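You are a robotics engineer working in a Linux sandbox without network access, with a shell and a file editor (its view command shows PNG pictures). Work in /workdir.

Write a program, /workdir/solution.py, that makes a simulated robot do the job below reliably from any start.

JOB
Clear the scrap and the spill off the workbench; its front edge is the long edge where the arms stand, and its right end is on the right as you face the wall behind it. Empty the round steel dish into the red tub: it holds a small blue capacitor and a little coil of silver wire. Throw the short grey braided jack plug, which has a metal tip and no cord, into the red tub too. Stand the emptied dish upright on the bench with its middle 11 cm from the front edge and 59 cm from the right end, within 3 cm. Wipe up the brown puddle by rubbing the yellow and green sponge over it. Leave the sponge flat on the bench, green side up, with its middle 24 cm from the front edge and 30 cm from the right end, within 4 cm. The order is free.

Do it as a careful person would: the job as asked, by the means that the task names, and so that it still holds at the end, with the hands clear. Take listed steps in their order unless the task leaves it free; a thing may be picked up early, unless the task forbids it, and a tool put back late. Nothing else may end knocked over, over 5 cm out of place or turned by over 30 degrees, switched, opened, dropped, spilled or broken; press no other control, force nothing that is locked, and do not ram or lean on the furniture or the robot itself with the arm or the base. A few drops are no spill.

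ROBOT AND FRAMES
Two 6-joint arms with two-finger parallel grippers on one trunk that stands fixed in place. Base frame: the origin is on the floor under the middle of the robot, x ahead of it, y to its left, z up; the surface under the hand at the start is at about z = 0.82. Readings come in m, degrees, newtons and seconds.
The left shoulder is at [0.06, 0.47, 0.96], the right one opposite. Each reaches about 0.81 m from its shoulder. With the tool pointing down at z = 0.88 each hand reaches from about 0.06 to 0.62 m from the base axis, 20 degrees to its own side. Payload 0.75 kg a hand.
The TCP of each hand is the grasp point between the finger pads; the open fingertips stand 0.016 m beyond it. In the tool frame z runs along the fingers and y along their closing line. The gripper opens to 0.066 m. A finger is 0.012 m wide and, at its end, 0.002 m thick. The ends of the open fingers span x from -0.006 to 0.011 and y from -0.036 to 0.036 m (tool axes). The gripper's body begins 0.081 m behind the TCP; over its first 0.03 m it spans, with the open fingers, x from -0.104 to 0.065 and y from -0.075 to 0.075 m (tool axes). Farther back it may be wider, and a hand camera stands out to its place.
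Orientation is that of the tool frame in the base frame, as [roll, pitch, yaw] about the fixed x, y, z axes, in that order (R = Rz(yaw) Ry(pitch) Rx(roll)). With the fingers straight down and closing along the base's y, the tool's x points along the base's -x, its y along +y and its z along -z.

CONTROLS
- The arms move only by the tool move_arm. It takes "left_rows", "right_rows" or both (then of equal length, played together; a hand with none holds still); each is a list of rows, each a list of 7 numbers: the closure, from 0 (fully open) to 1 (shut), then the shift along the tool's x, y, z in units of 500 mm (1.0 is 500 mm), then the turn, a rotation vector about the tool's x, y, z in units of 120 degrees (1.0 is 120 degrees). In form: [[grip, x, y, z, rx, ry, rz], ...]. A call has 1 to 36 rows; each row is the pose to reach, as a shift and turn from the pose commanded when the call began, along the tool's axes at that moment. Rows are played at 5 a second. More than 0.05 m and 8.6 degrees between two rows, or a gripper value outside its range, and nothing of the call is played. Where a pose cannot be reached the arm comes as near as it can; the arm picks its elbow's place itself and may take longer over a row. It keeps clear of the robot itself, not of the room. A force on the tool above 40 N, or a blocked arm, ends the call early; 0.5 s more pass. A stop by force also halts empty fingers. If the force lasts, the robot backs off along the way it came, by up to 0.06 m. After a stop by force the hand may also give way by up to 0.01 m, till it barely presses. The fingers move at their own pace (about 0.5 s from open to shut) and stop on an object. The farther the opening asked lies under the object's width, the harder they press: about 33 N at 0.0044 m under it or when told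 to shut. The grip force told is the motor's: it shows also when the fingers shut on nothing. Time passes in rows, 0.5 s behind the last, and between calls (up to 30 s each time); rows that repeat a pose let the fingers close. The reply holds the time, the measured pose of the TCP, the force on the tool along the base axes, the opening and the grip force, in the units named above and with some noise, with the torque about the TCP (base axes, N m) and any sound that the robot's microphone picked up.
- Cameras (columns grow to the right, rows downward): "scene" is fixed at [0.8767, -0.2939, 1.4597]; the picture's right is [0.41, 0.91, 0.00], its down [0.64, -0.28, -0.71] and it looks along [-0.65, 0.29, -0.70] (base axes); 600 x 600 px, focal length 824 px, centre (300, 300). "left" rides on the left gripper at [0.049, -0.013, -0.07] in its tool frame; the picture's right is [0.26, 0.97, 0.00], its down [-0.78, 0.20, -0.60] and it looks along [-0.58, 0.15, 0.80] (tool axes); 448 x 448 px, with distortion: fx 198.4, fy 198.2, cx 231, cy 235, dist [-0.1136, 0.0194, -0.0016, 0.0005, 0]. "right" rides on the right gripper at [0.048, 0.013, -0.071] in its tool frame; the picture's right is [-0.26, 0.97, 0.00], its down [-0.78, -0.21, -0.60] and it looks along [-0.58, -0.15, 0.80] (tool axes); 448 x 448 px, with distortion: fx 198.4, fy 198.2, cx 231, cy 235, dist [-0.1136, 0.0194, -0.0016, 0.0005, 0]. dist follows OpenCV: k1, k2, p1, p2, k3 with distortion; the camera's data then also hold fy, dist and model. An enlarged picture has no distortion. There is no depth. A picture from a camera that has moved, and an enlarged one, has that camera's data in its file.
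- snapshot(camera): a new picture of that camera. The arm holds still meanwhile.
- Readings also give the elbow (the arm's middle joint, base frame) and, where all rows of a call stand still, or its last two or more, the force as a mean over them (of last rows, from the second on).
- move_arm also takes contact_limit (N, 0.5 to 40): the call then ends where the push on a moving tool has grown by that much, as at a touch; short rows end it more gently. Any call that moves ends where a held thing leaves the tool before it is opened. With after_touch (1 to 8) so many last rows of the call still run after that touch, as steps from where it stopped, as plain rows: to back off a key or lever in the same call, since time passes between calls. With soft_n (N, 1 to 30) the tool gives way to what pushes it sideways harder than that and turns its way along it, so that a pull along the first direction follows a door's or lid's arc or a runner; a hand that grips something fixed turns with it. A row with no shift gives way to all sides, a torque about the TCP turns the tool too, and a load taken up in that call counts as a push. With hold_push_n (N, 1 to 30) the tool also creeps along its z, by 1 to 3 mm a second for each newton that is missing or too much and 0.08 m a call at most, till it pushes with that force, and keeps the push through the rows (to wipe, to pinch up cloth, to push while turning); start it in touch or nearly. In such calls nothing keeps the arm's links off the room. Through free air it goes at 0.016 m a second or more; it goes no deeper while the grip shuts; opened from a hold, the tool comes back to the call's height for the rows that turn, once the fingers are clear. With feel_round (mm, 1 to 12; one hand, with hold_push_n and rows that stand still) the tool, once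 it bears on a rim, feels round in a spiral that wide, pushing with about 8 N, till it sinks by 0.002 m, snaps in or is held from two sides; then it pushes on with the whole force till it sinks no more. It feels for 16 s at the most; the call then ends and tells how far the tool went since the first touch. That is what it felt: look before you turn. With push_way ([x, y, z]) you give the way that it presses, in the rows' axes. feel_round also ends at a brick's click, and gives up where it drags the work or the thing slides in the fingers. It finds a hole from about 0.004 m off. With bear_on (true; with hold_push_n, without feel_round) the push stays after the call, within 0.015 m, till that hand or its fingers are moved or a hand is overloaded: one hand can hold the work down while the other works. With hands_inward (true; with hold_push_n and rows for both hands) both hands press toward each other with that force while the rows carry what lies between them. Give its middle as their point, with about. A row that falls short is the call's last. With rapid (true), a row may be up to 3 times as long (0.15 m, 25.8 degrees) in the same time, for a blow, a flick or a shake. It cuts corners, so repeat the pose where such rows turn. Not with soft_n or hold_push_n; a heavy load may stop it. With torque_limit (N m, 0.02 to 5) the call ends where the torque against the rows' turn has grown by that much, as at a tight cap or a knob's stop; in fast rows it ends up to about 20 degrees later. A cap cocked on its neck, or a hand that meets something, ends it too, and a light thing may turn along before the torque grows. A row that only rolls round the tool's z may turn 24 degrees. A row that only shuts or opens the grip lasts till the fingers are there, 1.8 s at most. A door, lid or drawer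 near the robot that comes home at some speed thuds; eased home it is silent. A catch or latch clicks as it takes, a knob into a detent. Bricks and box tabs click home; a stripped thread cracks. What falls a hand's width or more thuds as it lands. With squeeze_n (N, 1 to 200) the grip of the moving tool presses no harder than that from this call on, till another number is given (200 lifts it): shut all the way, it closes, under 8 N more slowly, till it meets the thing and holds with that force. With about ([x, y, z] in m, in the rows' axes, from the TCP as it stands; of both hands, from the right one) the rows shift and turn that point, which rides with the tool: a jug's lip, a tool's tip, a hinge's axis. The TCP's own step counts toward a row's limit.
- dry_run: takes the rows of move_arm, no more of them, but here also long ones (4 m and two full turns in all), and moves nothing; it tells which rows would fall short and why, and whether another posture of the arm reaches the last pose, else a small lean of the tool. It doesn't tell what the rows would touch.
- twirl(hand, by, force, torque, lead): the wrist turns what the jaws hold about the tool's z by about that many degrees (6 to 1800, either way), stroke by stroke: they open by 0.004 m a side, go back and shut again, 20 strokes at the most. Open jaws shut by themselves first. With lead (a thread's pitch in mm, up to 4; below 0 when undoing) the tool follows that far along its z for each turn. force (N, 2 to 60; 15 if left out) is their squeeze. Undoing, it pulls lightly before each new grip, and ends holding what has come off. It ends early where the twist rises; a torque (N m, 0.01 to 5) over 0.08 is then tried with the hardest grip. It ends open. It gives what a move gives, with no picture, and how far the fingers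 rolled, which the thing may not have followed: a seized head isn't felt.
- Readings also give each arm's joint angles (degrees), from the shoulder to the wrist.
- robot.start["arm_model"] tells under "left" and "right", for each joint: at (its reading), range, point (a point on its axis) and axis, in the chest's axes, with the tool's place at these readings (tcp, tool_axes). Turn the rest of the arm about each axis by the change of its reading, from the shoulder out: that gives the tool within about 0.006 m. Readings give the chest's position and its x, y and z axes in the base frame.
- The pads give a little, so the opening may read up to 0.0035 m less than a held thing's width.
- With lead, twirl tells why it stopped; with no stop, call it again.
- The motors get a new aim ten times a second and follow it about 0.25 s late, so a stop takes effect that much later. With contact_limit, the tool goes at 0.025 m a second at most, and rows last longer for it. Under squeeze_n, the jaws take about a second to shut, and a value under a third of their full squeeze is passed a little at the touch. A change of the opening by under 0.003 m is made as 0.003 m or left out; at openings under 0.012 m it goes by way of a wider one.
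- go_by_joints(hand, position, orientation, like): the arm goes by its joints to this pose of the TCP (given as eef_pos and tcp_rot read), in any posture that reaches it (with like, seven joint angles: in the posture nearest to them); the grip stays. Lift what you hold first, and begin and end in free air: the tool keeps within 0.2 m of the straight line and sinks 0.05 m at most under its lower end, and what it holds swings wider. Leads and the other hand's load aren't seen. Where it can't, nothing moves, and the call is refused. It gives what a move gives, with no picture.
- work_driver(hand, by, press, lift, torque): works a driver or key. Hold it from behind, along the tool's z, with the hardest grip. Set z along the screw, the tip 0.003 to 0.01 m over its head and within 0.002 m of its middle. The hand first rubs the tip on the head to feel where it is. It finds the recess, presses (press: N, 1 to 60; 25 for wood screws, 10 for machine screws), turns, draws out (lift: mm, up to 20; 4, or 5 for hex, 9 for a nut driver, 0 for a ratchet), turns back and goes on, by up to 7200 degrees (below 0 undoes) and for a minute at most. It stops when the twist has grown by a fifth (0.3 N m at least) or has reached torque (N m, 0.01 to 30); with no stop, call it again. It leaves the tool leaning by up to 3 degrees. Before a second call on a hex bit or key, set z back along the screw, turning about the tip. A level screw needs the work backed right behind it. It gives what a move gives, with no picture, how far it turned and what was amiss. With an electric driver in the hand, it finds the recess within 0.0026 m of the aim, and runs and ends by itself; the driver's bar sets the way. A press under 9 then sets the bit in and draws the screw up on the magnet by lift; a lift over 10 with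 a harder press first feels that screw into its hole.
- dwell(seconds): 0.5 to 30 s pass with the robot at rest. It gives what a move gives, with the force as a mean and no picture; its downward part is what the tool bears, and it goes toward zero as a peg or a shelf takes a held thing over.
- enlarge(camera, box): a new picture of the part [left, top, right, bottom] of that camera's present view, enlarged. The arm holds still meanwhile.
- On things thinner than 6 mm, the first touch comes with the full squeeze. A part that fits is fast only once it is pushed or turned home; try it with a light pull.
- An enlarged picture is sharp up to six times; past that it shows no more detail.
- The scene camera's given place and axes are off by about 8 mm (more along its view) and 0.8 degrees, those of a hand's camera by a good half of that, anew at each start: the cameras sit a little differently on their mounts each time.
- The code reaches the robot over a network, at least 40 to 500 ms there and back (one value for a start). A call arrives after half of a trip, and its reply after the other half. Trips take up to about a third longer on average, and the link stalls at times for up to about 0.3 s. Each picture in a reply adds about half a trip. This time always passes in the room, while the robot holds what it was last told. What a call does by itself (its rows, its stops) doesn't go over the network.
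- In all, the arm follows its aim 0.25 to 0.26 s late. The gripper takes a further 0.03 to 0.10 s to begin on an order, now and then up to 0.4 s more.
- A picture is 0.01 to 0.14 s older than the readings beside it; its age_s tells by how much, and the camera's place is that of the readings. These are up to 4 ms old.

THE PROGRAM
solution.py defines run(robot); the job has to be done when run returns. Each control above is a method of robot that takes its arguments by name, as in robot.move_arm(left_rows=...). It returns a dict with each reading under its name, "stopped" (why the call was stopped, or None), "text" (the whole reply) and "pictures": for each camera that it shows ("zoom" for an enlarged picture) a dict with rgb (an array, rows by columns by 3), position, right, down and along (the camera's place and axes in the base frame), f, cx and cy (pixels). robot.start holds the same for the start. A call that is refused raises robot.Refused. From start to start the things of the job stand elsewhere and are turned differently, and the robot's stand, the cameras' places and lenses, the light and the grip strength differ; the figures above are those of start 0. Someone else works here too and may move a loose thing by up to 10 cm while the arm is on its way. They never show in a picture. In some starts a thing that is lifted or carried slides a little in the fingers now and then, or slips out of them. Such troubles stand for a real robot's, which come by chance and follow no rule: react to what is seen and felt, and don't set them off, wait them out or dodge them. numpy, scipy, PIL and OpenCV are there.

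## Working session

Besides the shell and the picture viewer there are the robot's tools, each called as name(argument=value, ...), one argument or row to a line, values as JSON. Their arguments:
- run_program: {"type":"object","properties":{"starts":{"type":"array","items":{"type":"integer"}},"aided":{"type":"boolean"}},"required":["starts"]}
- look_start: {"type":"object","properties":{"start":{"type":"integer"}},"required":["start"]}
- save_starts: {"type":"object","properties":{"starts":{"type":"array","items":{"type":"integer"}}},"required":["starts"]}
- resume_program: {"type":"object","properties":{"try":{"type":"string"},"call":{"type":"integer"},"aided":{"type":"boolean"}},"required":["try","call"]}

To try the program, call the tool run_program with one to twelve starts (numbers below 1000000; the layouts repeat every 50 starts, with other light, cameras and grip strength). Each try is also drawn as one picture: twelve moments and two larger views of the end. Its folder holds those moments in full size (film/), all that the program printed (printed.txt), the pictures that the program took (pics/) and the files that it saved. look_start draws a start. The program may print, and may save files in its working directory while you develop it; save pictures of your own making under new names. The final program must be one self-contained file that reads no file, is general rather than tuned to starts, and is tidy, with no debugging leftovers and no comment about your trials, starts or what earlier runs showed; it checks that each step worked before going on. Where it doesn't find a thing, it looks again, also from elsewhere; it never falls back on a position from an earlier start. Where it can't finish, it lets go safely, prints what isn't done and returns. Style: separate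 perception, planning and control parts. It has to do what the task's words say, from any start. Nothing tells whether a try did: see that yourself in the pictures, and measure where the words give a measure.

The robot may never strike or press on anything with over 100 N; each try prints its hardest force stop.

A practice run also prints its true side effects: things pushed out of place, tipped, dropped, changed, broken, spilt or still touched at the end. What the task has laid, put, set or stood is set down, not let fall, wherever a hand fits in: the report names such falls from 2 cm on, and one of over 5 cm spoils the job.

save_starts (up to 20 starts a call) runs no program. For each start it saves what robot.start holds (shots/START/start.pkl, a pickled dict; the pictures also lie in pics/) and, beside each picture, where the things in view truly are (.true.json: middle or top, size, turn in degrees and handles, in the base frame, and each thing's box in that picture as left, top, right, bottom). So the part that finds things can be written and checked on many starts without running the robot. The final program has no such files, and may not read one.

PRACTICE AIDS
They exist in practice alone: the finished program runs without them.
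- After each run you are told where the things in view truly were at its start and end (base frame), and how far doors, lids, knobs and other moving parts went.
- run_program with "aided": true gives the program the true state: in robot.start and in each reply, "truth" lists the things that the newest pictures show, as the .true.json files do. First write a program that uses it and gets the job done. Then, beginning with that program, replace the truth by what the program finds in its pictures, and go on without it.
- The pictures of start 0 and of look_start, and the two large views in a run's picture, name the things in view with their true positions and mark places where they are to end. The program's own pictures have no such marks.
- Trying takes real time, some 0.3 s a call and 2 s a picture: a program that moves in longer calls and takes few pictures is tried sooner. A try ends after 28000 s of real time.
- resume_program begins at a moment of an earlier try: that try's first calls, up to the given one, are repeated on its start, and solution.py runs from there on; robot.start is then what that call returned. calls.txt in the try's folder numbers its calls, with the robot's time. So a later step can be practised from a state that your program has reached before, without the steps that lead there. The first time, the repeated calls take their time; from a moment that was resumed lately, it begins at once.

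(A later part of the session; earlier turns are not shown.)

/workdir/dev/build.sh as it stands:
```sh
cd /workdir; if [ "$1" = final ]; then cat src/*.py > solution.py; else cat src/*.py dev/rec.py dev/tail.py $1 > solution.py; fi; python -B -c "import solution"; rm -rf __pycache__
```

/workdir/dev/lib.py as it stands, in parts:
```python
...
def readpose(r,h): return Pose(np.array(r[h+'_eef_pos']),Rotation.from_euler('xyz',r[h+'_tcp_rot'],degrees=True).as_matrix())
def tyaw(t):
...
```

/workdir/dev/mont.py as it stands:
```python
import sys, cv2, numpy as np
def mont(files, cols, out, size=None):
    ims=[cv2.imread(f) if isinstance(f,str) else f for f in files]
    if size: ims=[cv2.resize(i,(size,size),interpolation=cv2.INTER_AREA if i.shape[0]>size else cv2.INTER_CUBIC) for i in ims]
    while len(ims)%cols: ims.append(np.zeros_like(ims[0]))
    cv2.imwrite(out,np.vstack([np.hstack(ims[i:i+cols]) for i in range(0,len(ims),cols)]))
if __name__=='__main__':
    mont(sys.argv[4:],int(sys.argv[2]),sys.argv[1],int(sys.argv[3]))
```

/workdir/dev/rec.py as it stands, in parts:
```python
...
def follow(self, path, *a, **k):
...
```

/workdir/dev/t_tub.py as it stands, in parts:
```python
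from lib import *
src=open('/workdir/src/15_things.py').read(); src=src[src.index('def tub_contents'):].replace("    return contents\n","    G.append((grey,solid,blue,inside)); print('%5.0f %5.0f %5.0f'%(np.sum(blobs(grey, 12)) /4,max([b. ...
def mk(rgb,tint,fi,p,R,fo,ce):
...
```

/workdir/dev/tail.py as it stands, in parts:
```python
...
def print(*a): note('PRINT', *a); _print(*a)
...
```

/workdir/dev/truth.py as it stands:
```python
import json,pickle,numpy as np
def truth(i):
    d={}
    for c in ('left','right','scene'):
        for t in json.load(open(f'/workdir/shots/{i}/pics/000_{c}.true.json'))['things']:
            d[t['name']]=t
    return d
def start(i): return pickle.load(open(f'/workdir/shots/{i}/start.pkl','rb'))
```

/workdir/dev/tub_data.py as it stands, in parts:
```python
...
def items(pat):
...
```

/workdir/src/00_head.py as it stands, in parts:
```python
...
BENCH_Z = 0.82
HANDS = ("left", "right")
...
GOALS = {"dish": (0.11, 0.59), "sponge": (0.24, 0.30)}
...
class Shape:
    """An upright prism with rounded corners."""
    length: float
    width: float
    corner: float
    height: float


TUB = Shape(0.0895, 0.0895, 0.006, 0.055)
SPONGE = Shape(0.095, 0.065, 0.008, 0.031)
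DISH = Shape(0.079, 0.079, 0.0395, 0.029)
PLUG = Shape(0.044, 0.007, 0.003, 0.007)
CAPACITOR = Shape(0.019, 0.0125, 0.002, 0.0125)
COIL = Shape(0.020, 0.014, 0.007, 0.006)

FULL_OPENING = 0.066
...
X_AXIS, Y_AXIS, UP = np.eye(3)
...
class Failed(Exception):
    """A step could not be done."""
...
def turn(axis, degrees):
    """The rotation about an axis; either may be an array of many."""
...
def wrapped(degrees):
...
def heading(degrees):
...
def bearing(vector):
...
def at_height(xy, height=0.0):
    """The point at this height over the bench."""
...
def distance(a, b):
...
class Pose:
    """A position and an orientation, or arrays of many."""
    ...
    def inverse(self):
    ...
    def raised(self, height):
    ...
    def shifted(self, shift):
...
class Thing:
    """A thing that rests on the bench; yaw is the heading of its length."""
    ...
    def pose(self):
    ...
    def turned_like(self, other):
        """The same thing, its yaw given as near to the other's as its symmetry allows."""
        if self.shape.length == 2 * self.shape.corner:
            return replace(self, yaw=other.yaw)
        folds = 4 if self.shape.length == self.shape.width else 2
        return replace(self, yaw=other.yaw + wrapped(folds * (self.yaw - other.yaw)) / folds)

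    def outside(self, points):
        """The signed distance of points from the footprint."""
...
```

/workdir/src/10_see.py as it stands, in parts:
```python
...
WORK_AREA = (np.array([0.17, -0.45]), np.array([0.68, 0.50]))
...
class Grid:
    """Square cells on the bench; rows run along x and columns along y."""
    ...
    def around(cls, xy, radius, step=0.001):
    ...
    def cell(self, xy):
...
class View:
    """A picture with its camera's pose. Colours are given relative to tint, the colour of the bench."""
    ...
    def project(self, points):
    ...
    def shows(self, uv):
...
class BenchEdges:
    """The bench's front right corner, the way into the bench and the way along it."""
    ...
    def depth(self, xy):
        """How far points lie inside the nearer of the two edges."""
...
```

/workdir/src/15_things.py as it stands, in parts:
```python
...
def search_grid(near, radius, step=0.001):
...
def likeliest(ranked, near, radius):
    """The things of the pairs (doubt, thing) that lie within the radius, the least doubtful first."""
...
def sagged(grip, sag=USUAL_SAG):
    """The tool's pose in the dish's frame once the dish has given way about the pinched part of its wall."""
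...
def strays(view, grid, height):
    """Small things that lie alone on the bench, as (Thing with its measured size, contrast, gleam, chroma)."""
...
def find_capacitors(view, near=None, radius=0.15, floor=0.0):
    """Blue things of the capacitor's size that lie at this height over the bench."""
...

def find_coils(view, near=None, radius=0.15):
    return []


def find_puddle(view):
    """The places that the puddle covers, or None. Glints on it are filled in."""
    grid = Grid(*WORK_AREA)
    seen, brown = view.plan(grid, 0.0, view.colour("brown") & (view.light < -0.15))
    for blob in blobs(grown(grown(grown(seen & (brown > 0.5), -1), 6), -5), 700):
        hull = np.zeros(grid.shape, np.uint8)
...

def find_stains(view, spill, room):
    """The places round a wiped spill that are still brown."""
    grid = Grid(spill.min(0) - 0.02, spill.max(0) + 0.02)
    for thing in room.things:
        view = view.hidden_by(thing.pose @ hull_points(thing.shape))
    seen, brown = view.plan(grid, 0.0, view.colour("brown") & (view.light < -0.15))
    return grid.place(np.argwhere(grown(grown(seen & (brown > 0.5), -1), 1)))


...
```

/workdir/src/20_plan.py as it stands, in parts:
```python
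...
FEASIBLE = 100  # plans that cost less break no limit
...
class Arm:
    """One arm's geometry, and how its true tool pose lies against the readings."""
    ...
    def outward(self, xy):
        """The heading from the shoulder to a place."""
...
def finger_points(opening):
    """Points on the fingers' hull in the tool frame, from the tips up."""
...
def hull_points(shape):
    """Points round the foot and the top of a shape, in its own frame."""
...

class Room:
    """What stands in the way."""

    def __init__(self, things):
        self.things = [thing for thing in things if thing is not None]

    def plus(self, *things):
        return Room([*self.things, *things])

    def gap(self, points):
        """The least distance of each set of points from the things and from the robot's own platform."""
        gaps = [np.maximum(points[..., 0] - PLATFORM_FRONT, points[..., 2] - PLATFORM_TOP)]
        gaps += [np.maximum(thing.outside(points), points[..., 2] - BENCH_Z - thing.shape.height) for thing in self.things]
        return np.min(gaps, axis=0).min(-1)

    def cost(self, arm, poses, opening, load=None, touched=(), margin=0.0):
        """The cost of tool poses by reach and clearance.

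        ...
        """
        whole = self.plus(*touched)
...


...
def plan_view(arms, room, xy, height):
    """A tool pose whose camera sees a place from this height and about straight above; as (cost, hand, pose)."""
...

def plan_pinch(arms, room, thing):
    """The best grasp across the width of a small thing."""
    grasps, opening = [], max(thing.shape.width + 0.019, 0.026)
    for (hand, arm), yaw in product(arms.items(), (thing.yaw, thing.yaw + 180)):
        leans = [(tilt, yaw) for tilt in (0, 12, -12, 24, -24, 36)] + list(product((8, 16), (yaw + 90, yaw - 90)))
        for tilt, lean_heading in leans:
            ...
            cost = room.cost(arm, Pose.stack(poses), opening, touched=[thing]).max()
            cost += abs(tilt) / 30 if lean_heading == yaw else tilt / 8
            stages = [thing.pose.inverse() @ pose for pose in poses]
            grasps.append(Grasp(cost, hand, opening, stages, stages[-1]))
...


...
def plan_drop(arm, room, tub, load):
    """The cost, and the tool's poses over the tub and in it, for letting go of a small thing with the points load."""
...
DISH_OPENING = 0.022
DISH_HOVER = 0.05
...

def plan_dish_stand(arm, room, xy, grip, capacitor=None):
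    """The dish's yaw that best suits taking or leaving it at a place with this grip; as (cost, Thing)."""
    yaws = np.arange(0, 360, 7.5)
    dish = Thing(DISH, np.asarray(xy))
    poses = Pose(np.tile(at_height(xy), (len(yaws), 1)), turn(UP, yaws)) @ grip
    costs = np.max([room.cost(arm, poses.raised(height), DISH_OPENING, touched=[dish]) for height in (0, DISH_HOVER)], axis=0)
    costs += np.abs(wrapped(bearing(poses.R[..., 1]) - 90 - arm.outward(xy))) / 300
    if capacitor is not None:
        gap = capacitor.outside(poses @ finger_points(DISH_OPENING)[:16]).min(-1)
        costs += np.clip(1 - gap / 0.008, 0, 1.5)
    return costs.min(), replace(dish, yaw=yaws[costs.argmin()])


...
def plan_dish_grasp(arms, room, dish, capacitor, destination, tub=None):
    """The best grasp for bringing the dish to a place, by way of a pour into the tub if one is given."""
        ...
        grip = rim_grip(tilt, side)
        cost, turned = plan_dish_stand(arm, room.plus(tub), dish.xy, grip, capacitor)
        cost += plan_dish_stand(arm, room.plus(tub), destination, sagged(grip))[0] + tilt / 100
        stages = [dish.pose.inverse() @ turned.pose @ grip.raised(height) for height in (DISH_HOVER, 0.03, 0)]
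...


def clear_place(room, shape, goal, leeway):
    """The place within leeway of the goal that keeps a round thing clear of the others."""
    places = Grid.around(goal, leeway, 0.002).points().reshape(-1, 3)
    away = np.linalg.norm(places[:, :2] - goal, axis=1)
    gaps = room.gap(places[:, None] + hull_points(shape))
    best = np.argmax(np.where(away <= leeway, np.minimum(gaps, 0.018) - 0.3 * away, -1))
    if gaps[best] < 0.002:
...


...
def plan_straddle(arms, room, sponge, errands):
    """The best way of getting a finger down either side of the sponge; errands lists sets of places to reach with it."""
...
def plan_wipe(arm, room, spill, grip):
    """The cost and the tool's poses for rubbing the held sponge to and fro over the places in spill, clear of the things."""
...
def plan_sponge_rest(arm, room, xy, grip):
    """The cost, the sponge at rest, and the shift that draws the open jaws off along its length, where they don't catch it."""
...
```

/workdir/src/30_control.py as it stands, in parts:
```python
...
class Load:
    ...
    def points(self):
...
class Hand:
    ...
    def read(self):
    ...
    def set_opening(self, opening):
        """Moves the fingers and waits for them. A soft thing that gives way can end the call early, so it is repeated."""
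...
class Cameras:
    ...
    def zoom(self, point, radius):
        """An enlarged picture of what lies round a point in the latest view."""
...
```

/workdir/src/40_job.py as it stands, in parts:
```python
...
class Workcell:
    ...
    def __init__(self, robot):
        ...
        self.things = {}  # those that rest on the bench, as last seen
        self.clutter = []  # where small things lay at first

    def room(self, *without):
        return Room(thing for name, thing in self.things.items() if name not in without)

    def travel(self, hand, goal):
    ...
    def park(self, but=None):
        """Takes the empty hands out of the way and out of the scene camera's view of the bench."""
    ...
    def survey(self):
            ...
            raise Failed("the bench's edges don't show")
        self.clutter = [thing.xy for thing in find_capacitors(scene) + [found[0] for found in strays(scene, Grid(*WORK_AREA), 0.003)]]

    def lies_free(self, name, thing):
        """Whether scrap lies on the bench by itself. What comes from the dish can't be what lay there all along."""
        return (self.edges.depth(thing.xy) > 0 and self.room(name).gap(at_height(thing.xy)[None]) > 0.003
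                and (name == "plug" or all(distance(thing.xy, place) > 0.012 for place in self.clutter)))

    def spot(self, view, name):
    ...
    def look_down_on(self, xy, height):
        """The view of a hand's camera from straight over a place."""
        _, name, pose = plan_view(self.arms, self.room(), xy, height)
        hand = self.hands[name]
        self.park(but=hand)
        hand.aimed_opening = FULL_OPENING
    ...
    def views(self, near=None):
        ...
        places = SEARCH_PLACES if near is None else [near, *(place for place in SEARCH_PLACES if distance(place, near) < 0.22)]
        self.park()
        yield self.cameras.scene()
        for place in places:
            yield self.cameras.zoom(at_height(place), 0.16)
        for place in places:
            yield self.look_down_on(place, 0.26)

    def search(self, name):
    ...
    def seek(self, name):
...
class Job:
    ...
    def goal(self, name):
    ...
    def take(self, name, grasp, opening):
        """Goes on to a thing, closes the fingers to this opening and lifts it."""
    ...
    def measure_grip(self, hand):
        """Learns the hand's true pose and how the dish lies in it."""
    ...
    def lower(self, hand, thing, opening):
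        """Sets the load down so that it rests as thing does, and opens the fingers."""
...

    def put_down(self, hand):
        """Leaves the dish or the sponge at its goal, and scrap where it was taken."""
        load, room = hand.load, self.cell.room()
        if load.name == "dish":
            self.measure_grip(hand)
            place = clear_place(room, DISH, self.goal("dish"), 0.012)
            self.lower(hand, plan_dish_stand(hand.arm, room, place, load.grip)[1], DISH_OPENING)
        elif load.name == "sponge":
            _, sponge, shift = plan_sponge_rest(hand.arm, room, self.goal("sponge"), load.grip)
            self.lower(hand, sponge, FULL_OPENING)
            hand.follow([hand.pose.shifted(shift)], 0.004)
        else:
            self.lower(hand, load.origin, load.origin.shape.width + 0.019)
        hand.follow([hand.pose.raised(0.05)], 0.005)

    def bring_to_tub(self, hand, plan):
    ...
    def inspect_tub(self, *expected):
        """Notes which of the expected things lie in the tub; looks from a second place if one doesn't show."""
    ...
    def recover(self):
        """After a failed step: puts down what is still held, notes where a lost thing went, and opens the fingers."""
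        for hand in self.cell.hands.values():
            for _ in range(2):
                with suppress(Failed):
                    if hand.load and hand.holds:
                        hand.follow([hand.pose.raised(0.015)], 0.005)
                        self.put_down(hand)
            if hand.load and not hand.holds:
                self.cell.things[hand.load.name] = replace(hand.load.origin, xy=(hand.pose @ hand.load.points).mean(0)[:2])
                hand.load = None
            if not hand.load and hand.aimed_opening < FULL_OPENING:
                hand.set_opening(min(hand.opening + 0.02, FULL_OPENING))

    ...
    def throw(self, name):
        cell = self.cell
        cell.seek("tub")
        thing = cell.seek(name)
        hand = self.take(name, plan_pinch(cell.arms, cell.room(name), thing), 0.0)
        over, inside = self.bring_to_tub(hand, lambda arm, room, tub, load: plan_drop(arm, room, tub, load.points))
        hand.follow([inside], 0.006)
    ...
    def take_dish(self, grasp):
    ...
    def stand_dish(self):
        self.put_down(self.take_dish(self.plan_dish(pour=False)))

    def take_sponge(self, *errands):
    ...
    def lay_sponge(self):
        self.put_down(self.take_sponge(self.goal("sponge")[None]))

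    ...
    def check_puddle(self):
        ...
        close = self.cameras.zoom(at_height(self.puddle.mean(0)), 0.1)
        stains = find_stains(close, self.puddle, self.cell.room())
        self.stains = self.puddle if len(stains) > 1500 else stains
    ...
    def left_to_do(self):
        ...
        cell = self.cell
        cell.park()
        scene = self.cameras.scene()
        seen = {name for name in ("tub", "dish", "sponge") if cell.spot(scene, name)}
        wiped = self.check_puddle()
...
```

```bash
cd /workdir; python - <<'E'
def sub(path, pairs):
    s=open(path).read()
    for a,b in pairs:
        assert s.count(a)==1,(path,a,s.count(a))
        s=s.replace(a,b)
    open(path,'w').write(s)
sub('src/00_head.py',[
('''    corner: float
    height: float
''','''    corner: float
    height: float

    @property
    def round(self):
        return self.length == 2 * self.corner
'''),
('COIL = Shape(0.020, 0.014, 0.007, 0.006)','COIL = Shape(0.016, 0.016, 0.008, 0.01)'),
('if self.shape.length == 2 * self.shape.corner:','if self.shape.round:'),
])
sub('src/15_things.py',[
('''def find_coils(view, near=None, radius=0.15):
    return []
''','''def find_coils(view, near=None, radius=0.15):
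    """Gleaming, colourless things of the coil's size that lie alone on the bench, the brightest first."""
    ranked = []
    for thing, contrast, gleam, chroma in strays(view, search_grid(near, radius + 0.03), COIL.height / 2):
        if 0.018 < thing.shape.length < 0.034 and 0.01 < thing.shape.width < 0.025:
            if contrast > 0.18 and gleam > 0.28 and chroma < 0.09:
                ranked.append((-gleam, Thing(COIL, thing.xy)))
    return likeliest(ranked, near, radius)
'''),
('''def find_stains(view, spill, room):
    """The places round a wiped spill that are still brown."""
    grid = Grid(spill.min(0) - 0.02, spill.max(0) + 0.02)
    for thing in room.things:
''','''def find_stains(view, spill, things):
    """The places round a wiped spill that are still brown, leaving out what the things cover."""
    grid = Grid(spill.min(0) - 0.02, spill.max(0) + 0.02)
    for thing in things:
'''),
])
sub('src/20_plan.py',[
('''class Room:
    """What stands in the way."""
''','''def keep_out(edges):
    """The back of the bench and its right rear corner, where tall tools and bottles are kept, as solid things."""
    parts = (((0.42, 0.9), (-0.1, 1.6), 0.15), ((0.275, 0.9), (-0.1, 0.13), 0.23))  # from the front, from the right, height
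    return [Thing(Shape(np.ptp(deep), np.ptp(along), 0.0, height), edges.place(np.mean(deep), np.mean(along)),
                  bearing(edges.inward)) for deep, along, height in parts]


class Room:
    """What stands in the way."""
'''),
('''def plan_pinch(arms, room, thing):
    """The best grasp across the width of a small thing."""
    grasps, opening = [], max(thing.shape.width + 0.019, 0.026)
    for (hand, arm), yaw in product(arms.items(), (thing.yaw, thing.yaw + 180)):
''','''def pinch_opening(shape):
    return shape.width + 0.019


def plan_pinch(arms, room, thing, tub):
    """The best grasp across the width of a small thing, by a hand that also reaches the tub if there is one."""
    grasps, opening = [], pinch_opening(thing.shape)
    drops = {hand: min(plan_drop(arm, room, tub, finger_points(opening))[0], FEASIBLE / 2) for hand, arm in arms.items()}
    room = room.plus(tub)
    for (hand, arm), yaw in product(arms.items(), thing.yaw + np.arange(0, 360, 30 if thing.shape.round else 180)):
'''),
('''            cost += abs(tilt) / 30 if lean_heading == yaw else tilt / 8
''','''            cost += drops[hand] / 3 + (abs(tilt) / 30 if lean_heading == yaw else tilt / 8)
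'''),
('''def plan_dish_stand(arm, room, xy, grip, capacitor=None):
    """The dish's yaw that best suits taking or leaving it at a place with this grip; as (cost, Thing)."""
    yaws = np.arange(0, 360, 7.5)
    dish = Thing(DISH, np.asarray(xy))
    poses = Pose(np.tile(at_height(xy), (len(yaws), 1)), turn(UP, yaws)) @ grip
    costs = np.max([room.cost(arm, poses.raised(height), DISH_OPENING, touched=[dish]) for height in (0, DISH_HOVER)], axis=0)
    costs += np.abs(wrapped(bearing(poses.R[..., 1]) - 90 - arm.outward(xy))) / 300
    if capacitor is not None:
        gap = capacitor.outside(poses @ finger_points(DISH_OPENING)[:16]).min(-1)
        costs += np.clip(1 - gap / 0.008, 0, 1.5)
    return costs.min(), replace(dish, yaw=yaws[costs.argmin()])
''','''def plan_stand(arm, room, thing, grip, content=None):
    """The yaw that best suits taking or leaving a thing with this grip, clear of its content; as (cost, Thing)."""
    yaws = np.arange(0, 360, 7.5)
    poses = Pose(np.tile(at_height(thing.xy), (len(yaws), 1)), turn(UP, yaws)) @ grip
    costs = np.max([room.cost(arm, poses.raised(height), DISH_OPENING, touched=[thing]) for height in (0, DISH_HOVER)], axis=0)
    costs += np.abs(wrapped(bearing(poses.R[..., 1]) - 90 - arm.outward(thing.xy))) / 300
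    if content is not None:
        gap = content.outside(poses @ finger_points(DISH_OPENING)[:16]).min(-1)
        costs += np.clip(1 - gap / 0.008, 0, 1.5)
    return costs.min(), replace(thing, yaw=yaws[costs.argmin()])
'''),
('''plan_dish_stand(arm, room.plus(tub), dish.xy, grip, capacitor)''','''plan_stand(arm, room.plus(tub), dish, grip, capacitor)'''),
('''plan_dish_stand(arm, room.plus(tub), destination, sagged(grip))''','''plan_stand(arm, room.plus(tub), Thing(DISH, destination), sagged(grip))'''),
('''    """The place within leeway of the goal that keeps a round thing clear of the others."""
    places = Grid.around(goal, leeway, 0.002).points().reshape(-1, 3)
    away = np.linalg.norm(places[:, :2] - goal, axis=1)
    gaps = room.gap(places[:, None] + hull_points(shape))
''','''    """The place within leeway of the goal that keeps a thing clear of the others, whichever way it is turned."""
    places = Grid.around(goal, leeway, leeway / 8).points().reshape(-1, 3)
    away = np.linalg.norm(places[:, :2] - goal, axis=1)
    gaps = room.gap(places[:, None]) - shape.length / 2
'''),
])
sub('src/40_job.py',[
('''        self.clutter = []  # where small things lay at first

    def room(self, *without):
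        return Room(thing for name, thing in self.things.items() if name not in without)
''','''        self.first_view = None
        self.clutter = []  # where small things lay in the first view

    def room(self, *without):
        return Room(keep_out(self.edges)).plus(*(thing for name, thing in self.things.items() if name not in without))
'''),
('''        self.clutter = [thing.xy for thing in find_capacitors(scene) + [found[0] for found in strays(scene, Grid(*WORK_AREA), 0.003)]]

    def lies_free(self, name, thing):
        """Whether scrap lies on the bench by itself. What comes from the dish can't be what lay there all along."""
        return (self.edges.depth(thing.xy) > 0 and self.room(name).gap(at_height(thing.xy)[None]) > 0.003
                and (name == "plug" or all(distance(thing.xy, place) > 0.012 for place in self.clutter)))
''','''        self.first_view = scene
        self.clutter = find_capacitors(scene) + [found[0] for found in strays(scene, Grid(*WORK_AREA), 0.003)]

    def lies_free(self, name, thing):
        """Whether scrap lies on the bench by itself. What comes from the dish must be new since the first view."""
        point, first = at_height(thing.xy)[None], self.first_view
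        new = first.shows(first.project(point))[0] and all(distance(thing.xy, old.xy) > 0.012 for old in self.clutter)
        return self.edges.depth(thing.xy) > 0 and self.room(name).gap(point) > 0.003 and (new or name == "plug")
'''),
('''        _, name, pose = plan_view(self.arms, self.room(), xy, height)
        hand = self.hands[name]
''','''        cost, name, pose = plan_view(self.arms, self.room(), xy, height)
        if cost >= FEASIBLE:
            raise Failed("no hand gets there to look")
        hand = self.hands[name]
'''),
('''        self.park()
        yield self.cameras.scene()
        for place in places:
            yield self.cameras.zoom(at_height(place), 0.16)
        for place in places:
            yield self.look_down_on(place, 0.26)
''','''        with suppress(Failed):
            self.park()
        yield self.cameras.scene()
        for place in places:
            yield self.cameras.zoom(at_height(place), 0.16)
        for place in places:
            with suppress(Failed):
                yield self.look_down_on(place, 0.26)
'''),
('''    def put_down(self, hand):
        """Leaves the dish or the sponge at its goal, and scrap where it was taken."""
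        load, room = hand.load, self.cell.room()
        if load.name == "dish":
            self.measure_grip(hand)
            place = clear_place(room, DISH, self.goal("dish"), 0.012)
            self.lower(hand, plan_dish_stand(hand.arm, room, place, load.grip)[1], DISH_OPENING)
        elif load.name == "sponge":
            _, sponge, shift = plan_sponge_rest(hand.arm, room, self.goal("sponge"), load.grip)
            self.lower(hand, sponge, FULL_OPENING)
            hand.follow([hand.pose.shifted(shift)], 0.004)
        else:
            self.lower(hand, load.origin, load.origin.shape.width + 0.019)
        hand.follow([hand.pose.raised(0.05)], 0.005)
''','''    def put_down(self, hand, xy, leeway):
        """Leaves the load on a clear place within leeway of xy and takes the hand off it."""
        load, room = hand.load, self.cell.room()
        self.measure_grip(hand)
        thing = Thing(load.origin.shape, clear_place(room, load.origin.shape, xy, leeway))
        if load.name == "sponge":
            (cost, thing, shift), opening = plan_sponge_rest(hand.arm, room, thing.xy, load.grip), FULL_OPENING
        else:
            (cost, thing), shift, opening = plan_stand(hand.arm, room, thing, load.grip), np.zeros(3), hand.opening + 0.018
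        if cost >= FEASIBLE:
            raise Failed(f"there is no way to put the {load.name} down there")
        self.lower(hand, thing, opening)
        hand.follow([hand.pose.shifted(shift), hand.pose.shifted(shift).raised(0.05)], 0.004)

    def put_away(self, hand):
        """Leaves the dish or the sponge at its goal, and scrap where both hands reach it."""
        if hand.load.name in GOALS:
            self.put_down(hand, self.goal(hand.load.name), 0.012)
        else:
            self.put_down(hand, np.array([self.cell.edges.place(0.09, 0)[0], 0.0]), 0.06)

    def put_back(self, hand):
        self.put_down(hand, hand.load.origin.xy, 0.05)

    def let_go(self, hand):
        """Lowers the load where it is until it bears on something, and opens the fingers."""
        with suppress(Stopped):
            hand.follow([hand.pose.raised(BENCH_Z - (hand.pose @ hand.load.points)[:, 2].min())], 0.003)
        hand.set_opening(FULL_OPENING)
'''),
('''        for hand in self.cell.hands.values():
            for _ in range(2):
                with suppress(Failed):
                    if hand.load and hand.holds:
                        hand.follow([hand.pose.raised(0.015)], 0.005)
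                        self.put_down(hand)
            if hand.load and not hand.holds:
''','''        for hand in self.cell.hands.values():
            for way in (self.put_away, self.put_back, self.let_go):
                with suppress(Failed):
                    if hand.load and hand.holds:
                        hand.follow([hand.pose.raised(0.015)], 0.005)
                        way(hand)
            if hand.load:
'''),
('''        cell.seek("tub")
        thing = cell.seek(name)
        hand = self.take(name, plan_pinch(cell.arms, cell.room(name), thing), 0.0)
''','''        tub, thing = cell.seek("tub"), cell.seek(name)
        hand = self.take(name, plan_pinch(cell.arms, cell.room(name, "tub"), thing, tub), 0.0)
'''),
('''        self.put_down(hand)
        self.inspect_tub("capacitor", "coil")''','''        self.put_away(hand)
        self.inspect_tub("capacitor", "coil")'''),
('self.put_down(self.take_dish(','self.put_away(self.take_dish('),
('''0.006)
        self.put_down(hand)
''','''0.006)
        self.put_away(hand)
'''),
('self.put_down(self.take_sponge(','self.put_away(self.take_sponge('),
('find_stains(close, self.puddle, self.cell.room())','find_stains(close, self.puddle, self.cell.things.values())'),
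('''        cell.park()
        scene = self.cameras.scene()
        seen =''','''        with suppress(Failed):
            cell.park()
        scene = self.cameras.scene()
        seen ='''),
])
E
cat dev/t_plan.py
```

```text
from lib import *
np.set_printoptions(precision=0,suppress=True)
s=start(0); arms={h:Arm(s['arm_model'][h],np.array(s['chest position']),readpose(s,h).inverse()@View(s['pictures'][h]).pose) for h in HANDS}
tl=lambda R: np.degrees(np.arccos(np.clip(-R[2,2],-1,1)))
for i in map(int,sys.argv[1:]) if sys.argv[1:] else range(30):
    T=truth(i); mk=lambda n,sh: Thing(sh,np.array(T[n]['centre'][:2]),tyaw(T[n]))
    tub,dish,sp,plug=mk('red battery recycling tub',TUB),mk('steel dish',DISH),mk('sponge',SPONGE),mk('braided jack plug',PLUG)
    off=dish.xy-[0.48,-0.13]; t0=time.time(); goal=off+[0.35,0.05]; sg=off+[0.48,-0.24]
    pg=plan_pinch(arms,Room([sp,tub,dish]),plug); pd=plan_drop(arms[pg.hand],Room([sp,dish]),tub,pg.stages[-1].inverse()@hull_points(PLUG))
    pl=clear_place(Room([sp,tub]),DISH,goal,0.012)
    g=plan_dish_grasp(arms,Room([sp]),dish,mk('blue capacitor',CAPACITOR),pl,tub)
    c=off+[0.36,-0.087]; G=Grid.around(c,0.05,0.002).points().reshape(-1,3)[:,:2]; spill=G[np.linalg.norm(G-c,axis=1)<0.049]
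    room=Room([tub,Thing(DISH,pl)])
    gs=plan_straddle(arms,room,sp,[c+0.04*heading(np.arange(0,360,90)),sg[None]]); grip=gs.stages[-1]
    w=plan_wipe(arms[gs.hand],room,spill,grip); r=plan_sponge_rest(arms[gs.hand],room,sg,grip)
    v=plan_view(arms,room.plus(sp),tub.xy,0.2)
    print(i,off*100,'plug %s %.1f t%d drop %.1f'%(pg.hand[0],pg.cost,tl(pg.stages[-1].R),pd[0]),'| dish %s %.1f t%d'%(g.hand[0],g.cost,tl(g.stages[-1].R)),(pl-goal)*1e3,'| sp %s %.1f t%d wipe %.1f rest %.1f'%(gs.hand[0],gs.cost,tl(grip.R),w[0],r[0]),'| view %s %.1f'%(v[1][0],v[0]),'%.0fs'%(time.time()-t0))
```

```bash
cd /workdir/dev; cat > t_plan.py <<'E'
from lib import *
np.set_printoptions(precision=0,suppress=True)
s=start(0); arms={h:Arm(s['arm_model'][h],np.array(s['chest position']),readpose(s,h).inverse()@View(s['pictures'][h]).pose) for h in HANDS}
tl=lambda R: np.degrees(np.arccos(np.clip(-R[2,2],-1,1)))
move=sys.argv[1]; rng=np.random.default_rng(int(sys.argv[2]))
for i in map(int,sys.argv[3:]) if sys.argv[3:] else range(30):
    T=truth(i); mk=lambda n,sh: Thing(sh,np.array(T[n]['centre'][:2]),tyaw(T[n]))
    W=dict(tub=mk('red battery recycling tub',TUB),dish=mk('steel dish',DISH),sp=mk('sponge',SPONGE),plug=mk('braided jack plug',PLUG)); cap=mk('blue capacitor',CAPACITOR)
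    off=W['dish'].xy-[0.48,-0.13]; t0=time.time(); goal=off+[0.35,0.05]; sg=off+[0.48,-0.24]
    E=BenchEdges(off+[0.24,-0.54],np.array([1.,0]),np.array([0,1.])); K=Room(keep_out(E)); d=np.zeros(2)
    while move in W:
        d=heading(rng.uniform(0,360))*rng.uniform(0.06,0.1); t=replace(W[move],xy=W[move].xy+d); P=t.pose@hull_points(t.shape)
        if Room([v for k,v in W.items() if k!=move]).gap(P)>0.005 and E.depth(P).min()>0.01 and (move!='tub' or t.outside(goal)>0.04):
            W[move]=t; cap=replace(cap,xy=cap.xy+d*(move=='dish')); break
    tub,dish,sp,plug=W.values()
    pg=plan_pinch(arms,K.plus(sp,dish),plug,tub); pd=plan_drop(arms[pg.hand],K.plus(sp,dish),tub,pg.stages[-1].inverse()@hull_points(PLUG))
    pl=clear_place(K.plus(sp,tub),DISH,goal,0.012)
    g=plan_dish_grasp(arms,K.plus(sp),dish,cap,pl,tub)
    g2=''
    if g.cost>=FEASIBLE: g2='relay %.1f %.1f'%(plan_dish_grasp(arms,K.plus(sp,tub),dish,cap,pl).cost,plan_dish_grasp(arms,K.plus(sp),Thing(DISH,pl),None,pl,tub).cost)
    c=off+[0.36,-0.087]; G=Grid.around(c,0.05,0.002).points().reshape(-1,3)[:,:2]; spill=G[np.linalg.norm(G-c,axis=1)<0.049]
    room=K.plus(tub,Thing(DISH,pl))
    gs=plan_straddle(arms,room,sp,[c+0.04*heading(np.arange(0,360,90)),sg[None]]); grip=gs.grip
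    w=plan_wipe(arms[gs.hand],room,spill,grip); r=plan_sponge_rest(arms[gs.hand],room,sg,grip)
    v=plan_view(arms,room.plus(sp),tub.xy,0.2)
    print(i,off*100,d*100,'plug %s %.1f t%d drop %.1f'%(pg.hand[0],pg.cost,tl(pg.stages[-1].R),pd[0]),'| dish %s %.1f t%d'%(g.hand[0],g.cost,tl(g.stages[-1].R)),g2,(pl-goal)*1e3,'| sp %s %.1f t%d wipe %.1f rest %.1f'%(gs.hand[0],gs.cost,tl(grip.R),w[0],r[0]),'| view %s %.1f'%(v[1][0],v[0]),'%.0fs'%(time.time()-t0),flush=True)
E
export OMP_NUM_THREADS=1 OPENBLAS_NUM_THREADS=1; python t_plan.py none 0 > p0.txt & python t_plan.py tub 0 > p1.txt; wait; cat p0.txt p1.txt
```

```text
0 [0. 0.] [0. 0.] plug l 0.5 t0 drop 1.3 | dish r 1.2 t42  [-0. -1.] | sp r 0.0 t0 wipe 0.0 rest -0.6 | view l 0.5 10s
1 [0. 5.] [0. 0.] plug l 0.6 t0 drop 0.9 | dish l 0.9 t41  [-0.  0.] | sp r 0.1 t0 wipe 0.1 rest -0.6 | view l 0.4 12s
2 [ 0. 10.] [0. 0.] plug l 0.3 t0 drop 0.9 | dish l 0.7 t32  [-0.  0.] | sp r 0.6 t12 wipe 0.1 rest -0.6 | view l 0.3 7s
3 [0. 0.] [0. 0.] plug l 0.6 t0 drop 1.5 | dish r 1.6 t42  [-0. -1.] | sp r 0.0 t0 wipe 0.0 rest -0.6 | view l 0.4 9s
4 [5. 5.] [0. 0.] plug l 0.3 t0 drop 0.9 | dish l 1.5 t42  [1. 0.] | sp r 0.4 t12 wipe 0.0 rest -0.6 | view l 0.4 9s
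5 [-5. 10.] [0. 0.] plug l 0.3 t0 drop 0.9 | dish l 1.0 t31  [0. 0.] | sp r 0.6 t12 wipe 0.7 rest -0.6 | view l 0.3 13s
6 [ 5. 10.] [0. 0.] plug l 0.8 t12 drop 1.2 | dish l 0.9 t42  [1. 0.] | sp r 0.8 t23 wipe 0.0 rest -0.6 | view l 0.4 9s
7 [0. 5.] [0. 0.] plug l 0.4 t0 drop 1.1 | dish l 0.9 t42  [-0.  0.] | sp r 0.2 t0 wipe 0.1 rest -0.6 | view l 0.4 13s
8 [0. 5.] [0. 0.] plug l 0.4 t0 drop 1.1 | dish l 0.9 t42  [-0.  0.] | sp r 0.1 t0 wipe 0.1 rest -0.6 | view l 0.4 12s
9 [5. 0.] [0. 0.] plug l 0.7 t0 drop 2.0 | dish r 1.0 t42  [ 1. -1.] | sp r 0.0 t0 wipe 0.0 rest -0.6 | view r 0.9 11s
10 [5. 5.] [0. 0.] plug l 0.5 t0 drop 1.5 | dish l 1.6 t42  [1. 0.] | sp r 0.4 t12 wipe 0.0 rest -0.6 | view l 0.4 11s
11 [0. 0.] [0. 0.] plug l 0.4 t0 drop 1.1 | dish r 2.0 t42  [-3. -1.] | sp r 0.0 t0 wipe 0.0 rest -0.6 | view l 0.4 12s
12 [5. 5.] [0. 0.] plug l 0.6 t0 drop 1.7 | dish r 2.2 t42  [1. 0.] | sp r 0.4 t12 wipe 0.0 rest -0.6 | view l 0.8 12s
13 [ 0. 10.] [0. 0.] plug l 0.4 t0 drop 1.2 | dish l 0.8 t31  [-0.  0.] | sp r 0.5 t12 wipe 0.1 rest -0.6 | view l 0.4 9s
14 [5. 0.] [0. 0.] plug l 0.4 t0 drop 0.9 | dish l 203.3 t20 relay 0.3 0.7 [ 1. -1.] | sp r 0.0 t0 wipe 0.0 rest -0.6 | view l 0.4 17s
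15 [-5.  5.] [0. 0.] plug l 0.3 t0 drop 1.0 | dish r 1.3 t42  [0. 0.] | sp r 0.4 t0 wipe 0.1 rest -0.6 | view l 0.4 13s
16 [0. 5.] [0. 0.] plug l 0.4 t0 drop 1.1 | dish l 1.0 t42  [-0.  0.] | sp r 0.1 t0 wipe 0.1 rest -0.6 | view l 0.4 11s
17 [0. 5.] [0. 0.] plug l 0.4 t0 drop 0.9 | dish l 0.8 t41  [-0.  0.] | sp r 0.1 t0 wipe 0.1 rest -0.6 | view l 0.4 12s
18 [0. 5.] [0. 0.] plug l 0.4 t0 drop 1.1 | dish l 1.6 t41  [-0.  0.] | sp r 0.1 t0 wipe 0.1 rest -0.6 | view l 0.4 13s
19 [ 0. 10.] [0. 0.] plug l 0.3 t0 drop 0.8 | dish l 0.6 t32  [-0.  0.] | sp r 0.5 t12 wipe 0.1 rest -0.6 | view l 0.3 9s
20 [0. 0.] [0. 0.] plug l 0.5 t0 drop 1.3 | dish r 1.2 t42  [-0. -1.] | sp r 0.0 t0 wipe 0.0 rest -0.6 | view l 0.4 12s
21 [0. 5.] [0. 0.] plug l 0.5 t0 drop 1.3 | dish l 1.5 t31  [-0.  0.] | sp r 0.1 t0 wipe 0.1 rest -0.6 | view l 0.4 12s
22 [-5.  0.] [0. 0.] plug l 0.5 t0 drop 1.6 | dish r 1.3 t20  [ 0. -1.] | sp r 0.0 t0 wipe 0.0 rest -0.6 | view r 0.4 10s
23 [5. 0.] [0. 0.] plug l 0.7 t0 drop 2.0 | dish r 1.2 t42  [ 1. -1.] | sp r 0.0 t0 wipe 0.0 rest -0.6 | view r 0.9 11s
24 [ 5. 10.] [0. 0.] plug l 0.4 t0 drop 1.1 | dish l 0.9 t41  [1. 0.] | sp r 0.8 t23 wipe 0.0 rest -0.6 | view l 0.4 7s
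25 [0. 5.] [0. 0.] plug l 0.5 t0 drop 1.5 | dish r 1.2 t42  [-0.  0.] | sp r 0.1 t0 wipe 0.0 rest -0.6 | view l 0.4 12s
26 [0. 5.] [0. 0.] plug l 0.4 t0 drop 1.2 | dish l 1.0 t42  [-0.  0.] | sp r 0.1 t0 wipe 0.1 rest -0.6 | view l 0.4 12s
27 [ 0. 10.] [0. 0.] plug l 0.3 t0 drop 1.0 | dish l 0.9 t42  [-0.  0.] | sp r 0.5 t12 wipe 0.1 rest -0.6 | view l 0.4 10s
28 [-5.  5.] [0. 0.] plug l 0.4 t0 drop 1.1 | dish l 1.1 t31  [0. 0.] | sp r 0.0 t0 wipe 0.1 rest -0.6 | view l 0.4 12s
29 [0. 5.] [0. 0.] plug l 0.4 t0 drop 1.1 | dish l 1.4 t42  [-0.  0.] | sp r 0.3 t0 wipe 0.1 rest -0.6 | view l 0.4 12s
0 [0. 0.] [-5. -5.] plug l 0.5 t0 drop 1.4 | dish r 1.6 t31  [-0. -1.] | sp r 0.0 t0 wipe 14.6 rest -0.6 | view r 0.4 10s
1 [0. 5.] [6. 2.] plug l 0.4 t0 drop 1.2 | dish l 1.0 t41  [-0.  0.] | sp r 0.1 t0 wipe 0.1 rest -0.6 | view l 0.4 12s
2 [ 0. 10.] [ 4. -9.] plug l 0.4 t0 drop 1.0 | dish l 1.0 t42  [-0.  0.] | sp r 0.6 t12 wipe 0.1 rest -0.6 | view l 0.4 10s
3 [0. 0.] [ 2. -6.] plug l 0.7 t0 drop 1.8 | dish r 1.2 t42  [-0. -1.] | sp r 0.0 t0 wipe 0.0 rest -0.6 | view r 0.9 9s
4 [5. 5.] [ 4. -5.] plug l 0.5 t0 drop 1.3 | dish l 1.6 t42  [1. 0.] | sp r 0.4 t12 wipe 0.0 rest -0.6 | view l 0.4 10s
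5 [-5. 10.] [-1. -7.] plug l 0.3 t0 drop 1.0 | dish r 1.2 t42  [0. 0.] | sp r 0.6 t12 wipe 2.3 rest -0.6 | view l 0.4 12s
6 [ 5. 10.] [ 5. -6.] plug l 0.7 t0 drop 2.0 | dish l 1.5 t42  [1. 0.] | sp r 0.8 t23 wipe 0.0 rest -0.6 | view l 1.0 9s
7 [0. 5.] [-2.  7.] plug l 2.2 t8 drop 0.9 | dish l 0.8 t41  [-0.  0.] | sp r 0.2 t0 wipe 0.1 rest -0.6 | view l 0.3 12s
8 [0. 5.] [6. 1.] plug l 0.5 t0 drop 1.4 | dish l 1.1 t41  [-0.  0.] | sp r 0.1 t0 wipe 0.1 rest -0.6 | view l 0.4 12s
9 [5. 0.] [10. -0.] plug l 16.7 t0 drop 204.2 | dish l 203.3 t20 relay 0.3 313.8 [ 1. -1.] | sp r 0.0 t0 wipe 0.0 rest -0.6 | view r 2.9 18s
10 [5. 5.] [-3. -8.] plug l 0.6 t0 drop 1.6 | dish r 1.2 t42  [1. 0.] | sp r 0.4 t12 wipe 8.1 rest -0.6 | view l 0.6 10s
11 [0. 0.] [-3. -7.] plug l 0.5 t0 drop 1.3 | dish r 1.3 t31  [-11.   4.] | sp r 0.0 t0 wipe 0.0 rest -0.6 | view l 0.4 12s
12 [5. 5.] [6. 7.] plug l 0.6 t0 drop 1.7 | dish l 2.2 t42  [1. 0.] | sp r 0.4 t12 wipe 0.0 rest -0.6 | view l 0.9 12s
13 [ 0. 10.] [-7. -1.] plug l 0.3 t0 drop 0.9 | dish l 1.4 t31  [-5. 10.] | sp r 0.5 t12 wipe 28.0 rest -0.6 | view l 0.4 9s
14 [5. 0.] [-10.   1.] plug l 104.4 t0 drop 0.9 | dish r 2.1 t42  [ 1. -1.] | sp r 0.0 t0 wipe 0.0 rest -0.6 | view l 0.3 11s
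15 [-5.  5.] [ 7. -3.] plug l 0.5 t0 drop 1.2 | dish l 1.6 t42  [0. 0.] | sp r 0.4 t0 wipe 0.0 rest -0.6 | view l 0.5 13s
16 [0. 5.] [1. 8.] plug l 0.3 t0 drop 0.9 | dish l 0.8 t41  [-0.  0.] | sp r 0.1 t0 wipe 0.1 rest -0.6 | view l 0.4 12s
17 [0. 5.] [8. 5.] plug l 0.5 t0 drop 1.3 | dish l 1.2 t41  [-0.  0.] | sp r 0.1 t0 wipe 0.1 rest -0.6 | view l 0.4 11s
18 [0. 5.] [ 4. -4.] plug l 0.6 t0 drop 1.7 | dish l 1.4 t42  [-0.  0.] | sp r 0.1 t0 wipe 0.1 rest -0.6 | view l 0.9 13s
19 [ 0. 10.] [-3.  6.] plug l 102.8 t0 drop 0.9 | dish l 0.6 t32  [-0.  0.] | sp r 0.5 t12 wipe 0.1 rest -0.6 | view l 0.3 8s
20 [0. 0.] [1. 6.] plug l 0.4 t0 drop 1.1 | dish r 2.2 t42  [-0. -1.] | sp r 0.0 t0 wipe 0.0 rest -0.6 | view l 0.4 11s
21 [0. 5.] [7. 4.] plug l 0.5 t0 drop 1.2 | dish l 1.4 t41  [-0.  0.] | sp r 0.1 t0 wipe 0.1 rest -0.6 | view l 0.5 13s
22 [-5.  0.] [-3.  8.] plug l 0.3 t0 drop 1.0 | dish r 1.2 t32  [-6. -1.] | sp r 0.0 t0 wipe 0.0 rest -0.6 | view l 0.4 11s
23 [5. 0.] [3. 9.] plug l 0.6 t0 drop 1.7 | dish l 203.3 t20 relay 0.3 0.9 [ 1. -1.] | sp r 0.0 t0 wipe 0.0 rest -0.6 | view l 0.8 19s
24 [ 5. 10.] [-4.  5.] plug l 0.3 t0 drop 0.9 | dish l 0.8 t41  [1. 0.] | sp r 0.8 t23 wipe 0.0 rest -0.6 | view l 0.4 7s
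25 [0. 5.] [ 7. -2.] plug l 0.8 t0 drop 2.3 | dish r 2.0 t42  [-0.  0.] | sp r 0.1 t0 wipe 0.1 rest -0.6 | view l 1.1 13s
26 [0. 5.] [7. 6.] plug l 0.4 t0 drop 1.2 | dish l 1.3 t41  [-0.  0.] | sp r 0.1 t0 wipe 0.1 rest -0.6 | view l 0.4 11s
27 [ 0. 10.] [ 9. -4.] plug l 0.6 t0 drop 1.7 | dish l 1.1 t42  [-0.  0.] | sp r 0.5 t12 wipe 0.1 rest -0.6 | view l 0.8 10s
28 [-5.  5.] [9. 1.] plug l 0.5 t0 drop 1.5 | dish l 1.5 t42  [0. 0.] | sp r 0.0 t0 wipe 0.0 rest -0.6 | view l 0.5 14s
29 [0. 5.] [10. -1.] plug l 0.6 t0 drop 1.9 | dish l 2.2 t41  [-0.  0.] | sp r 0.3 t0 wipe 0.1 rest -0.6 | view l 1.0 14s
```

```bash
cd /workdir; sh dev/build.sh
```

```text
(no output)
```

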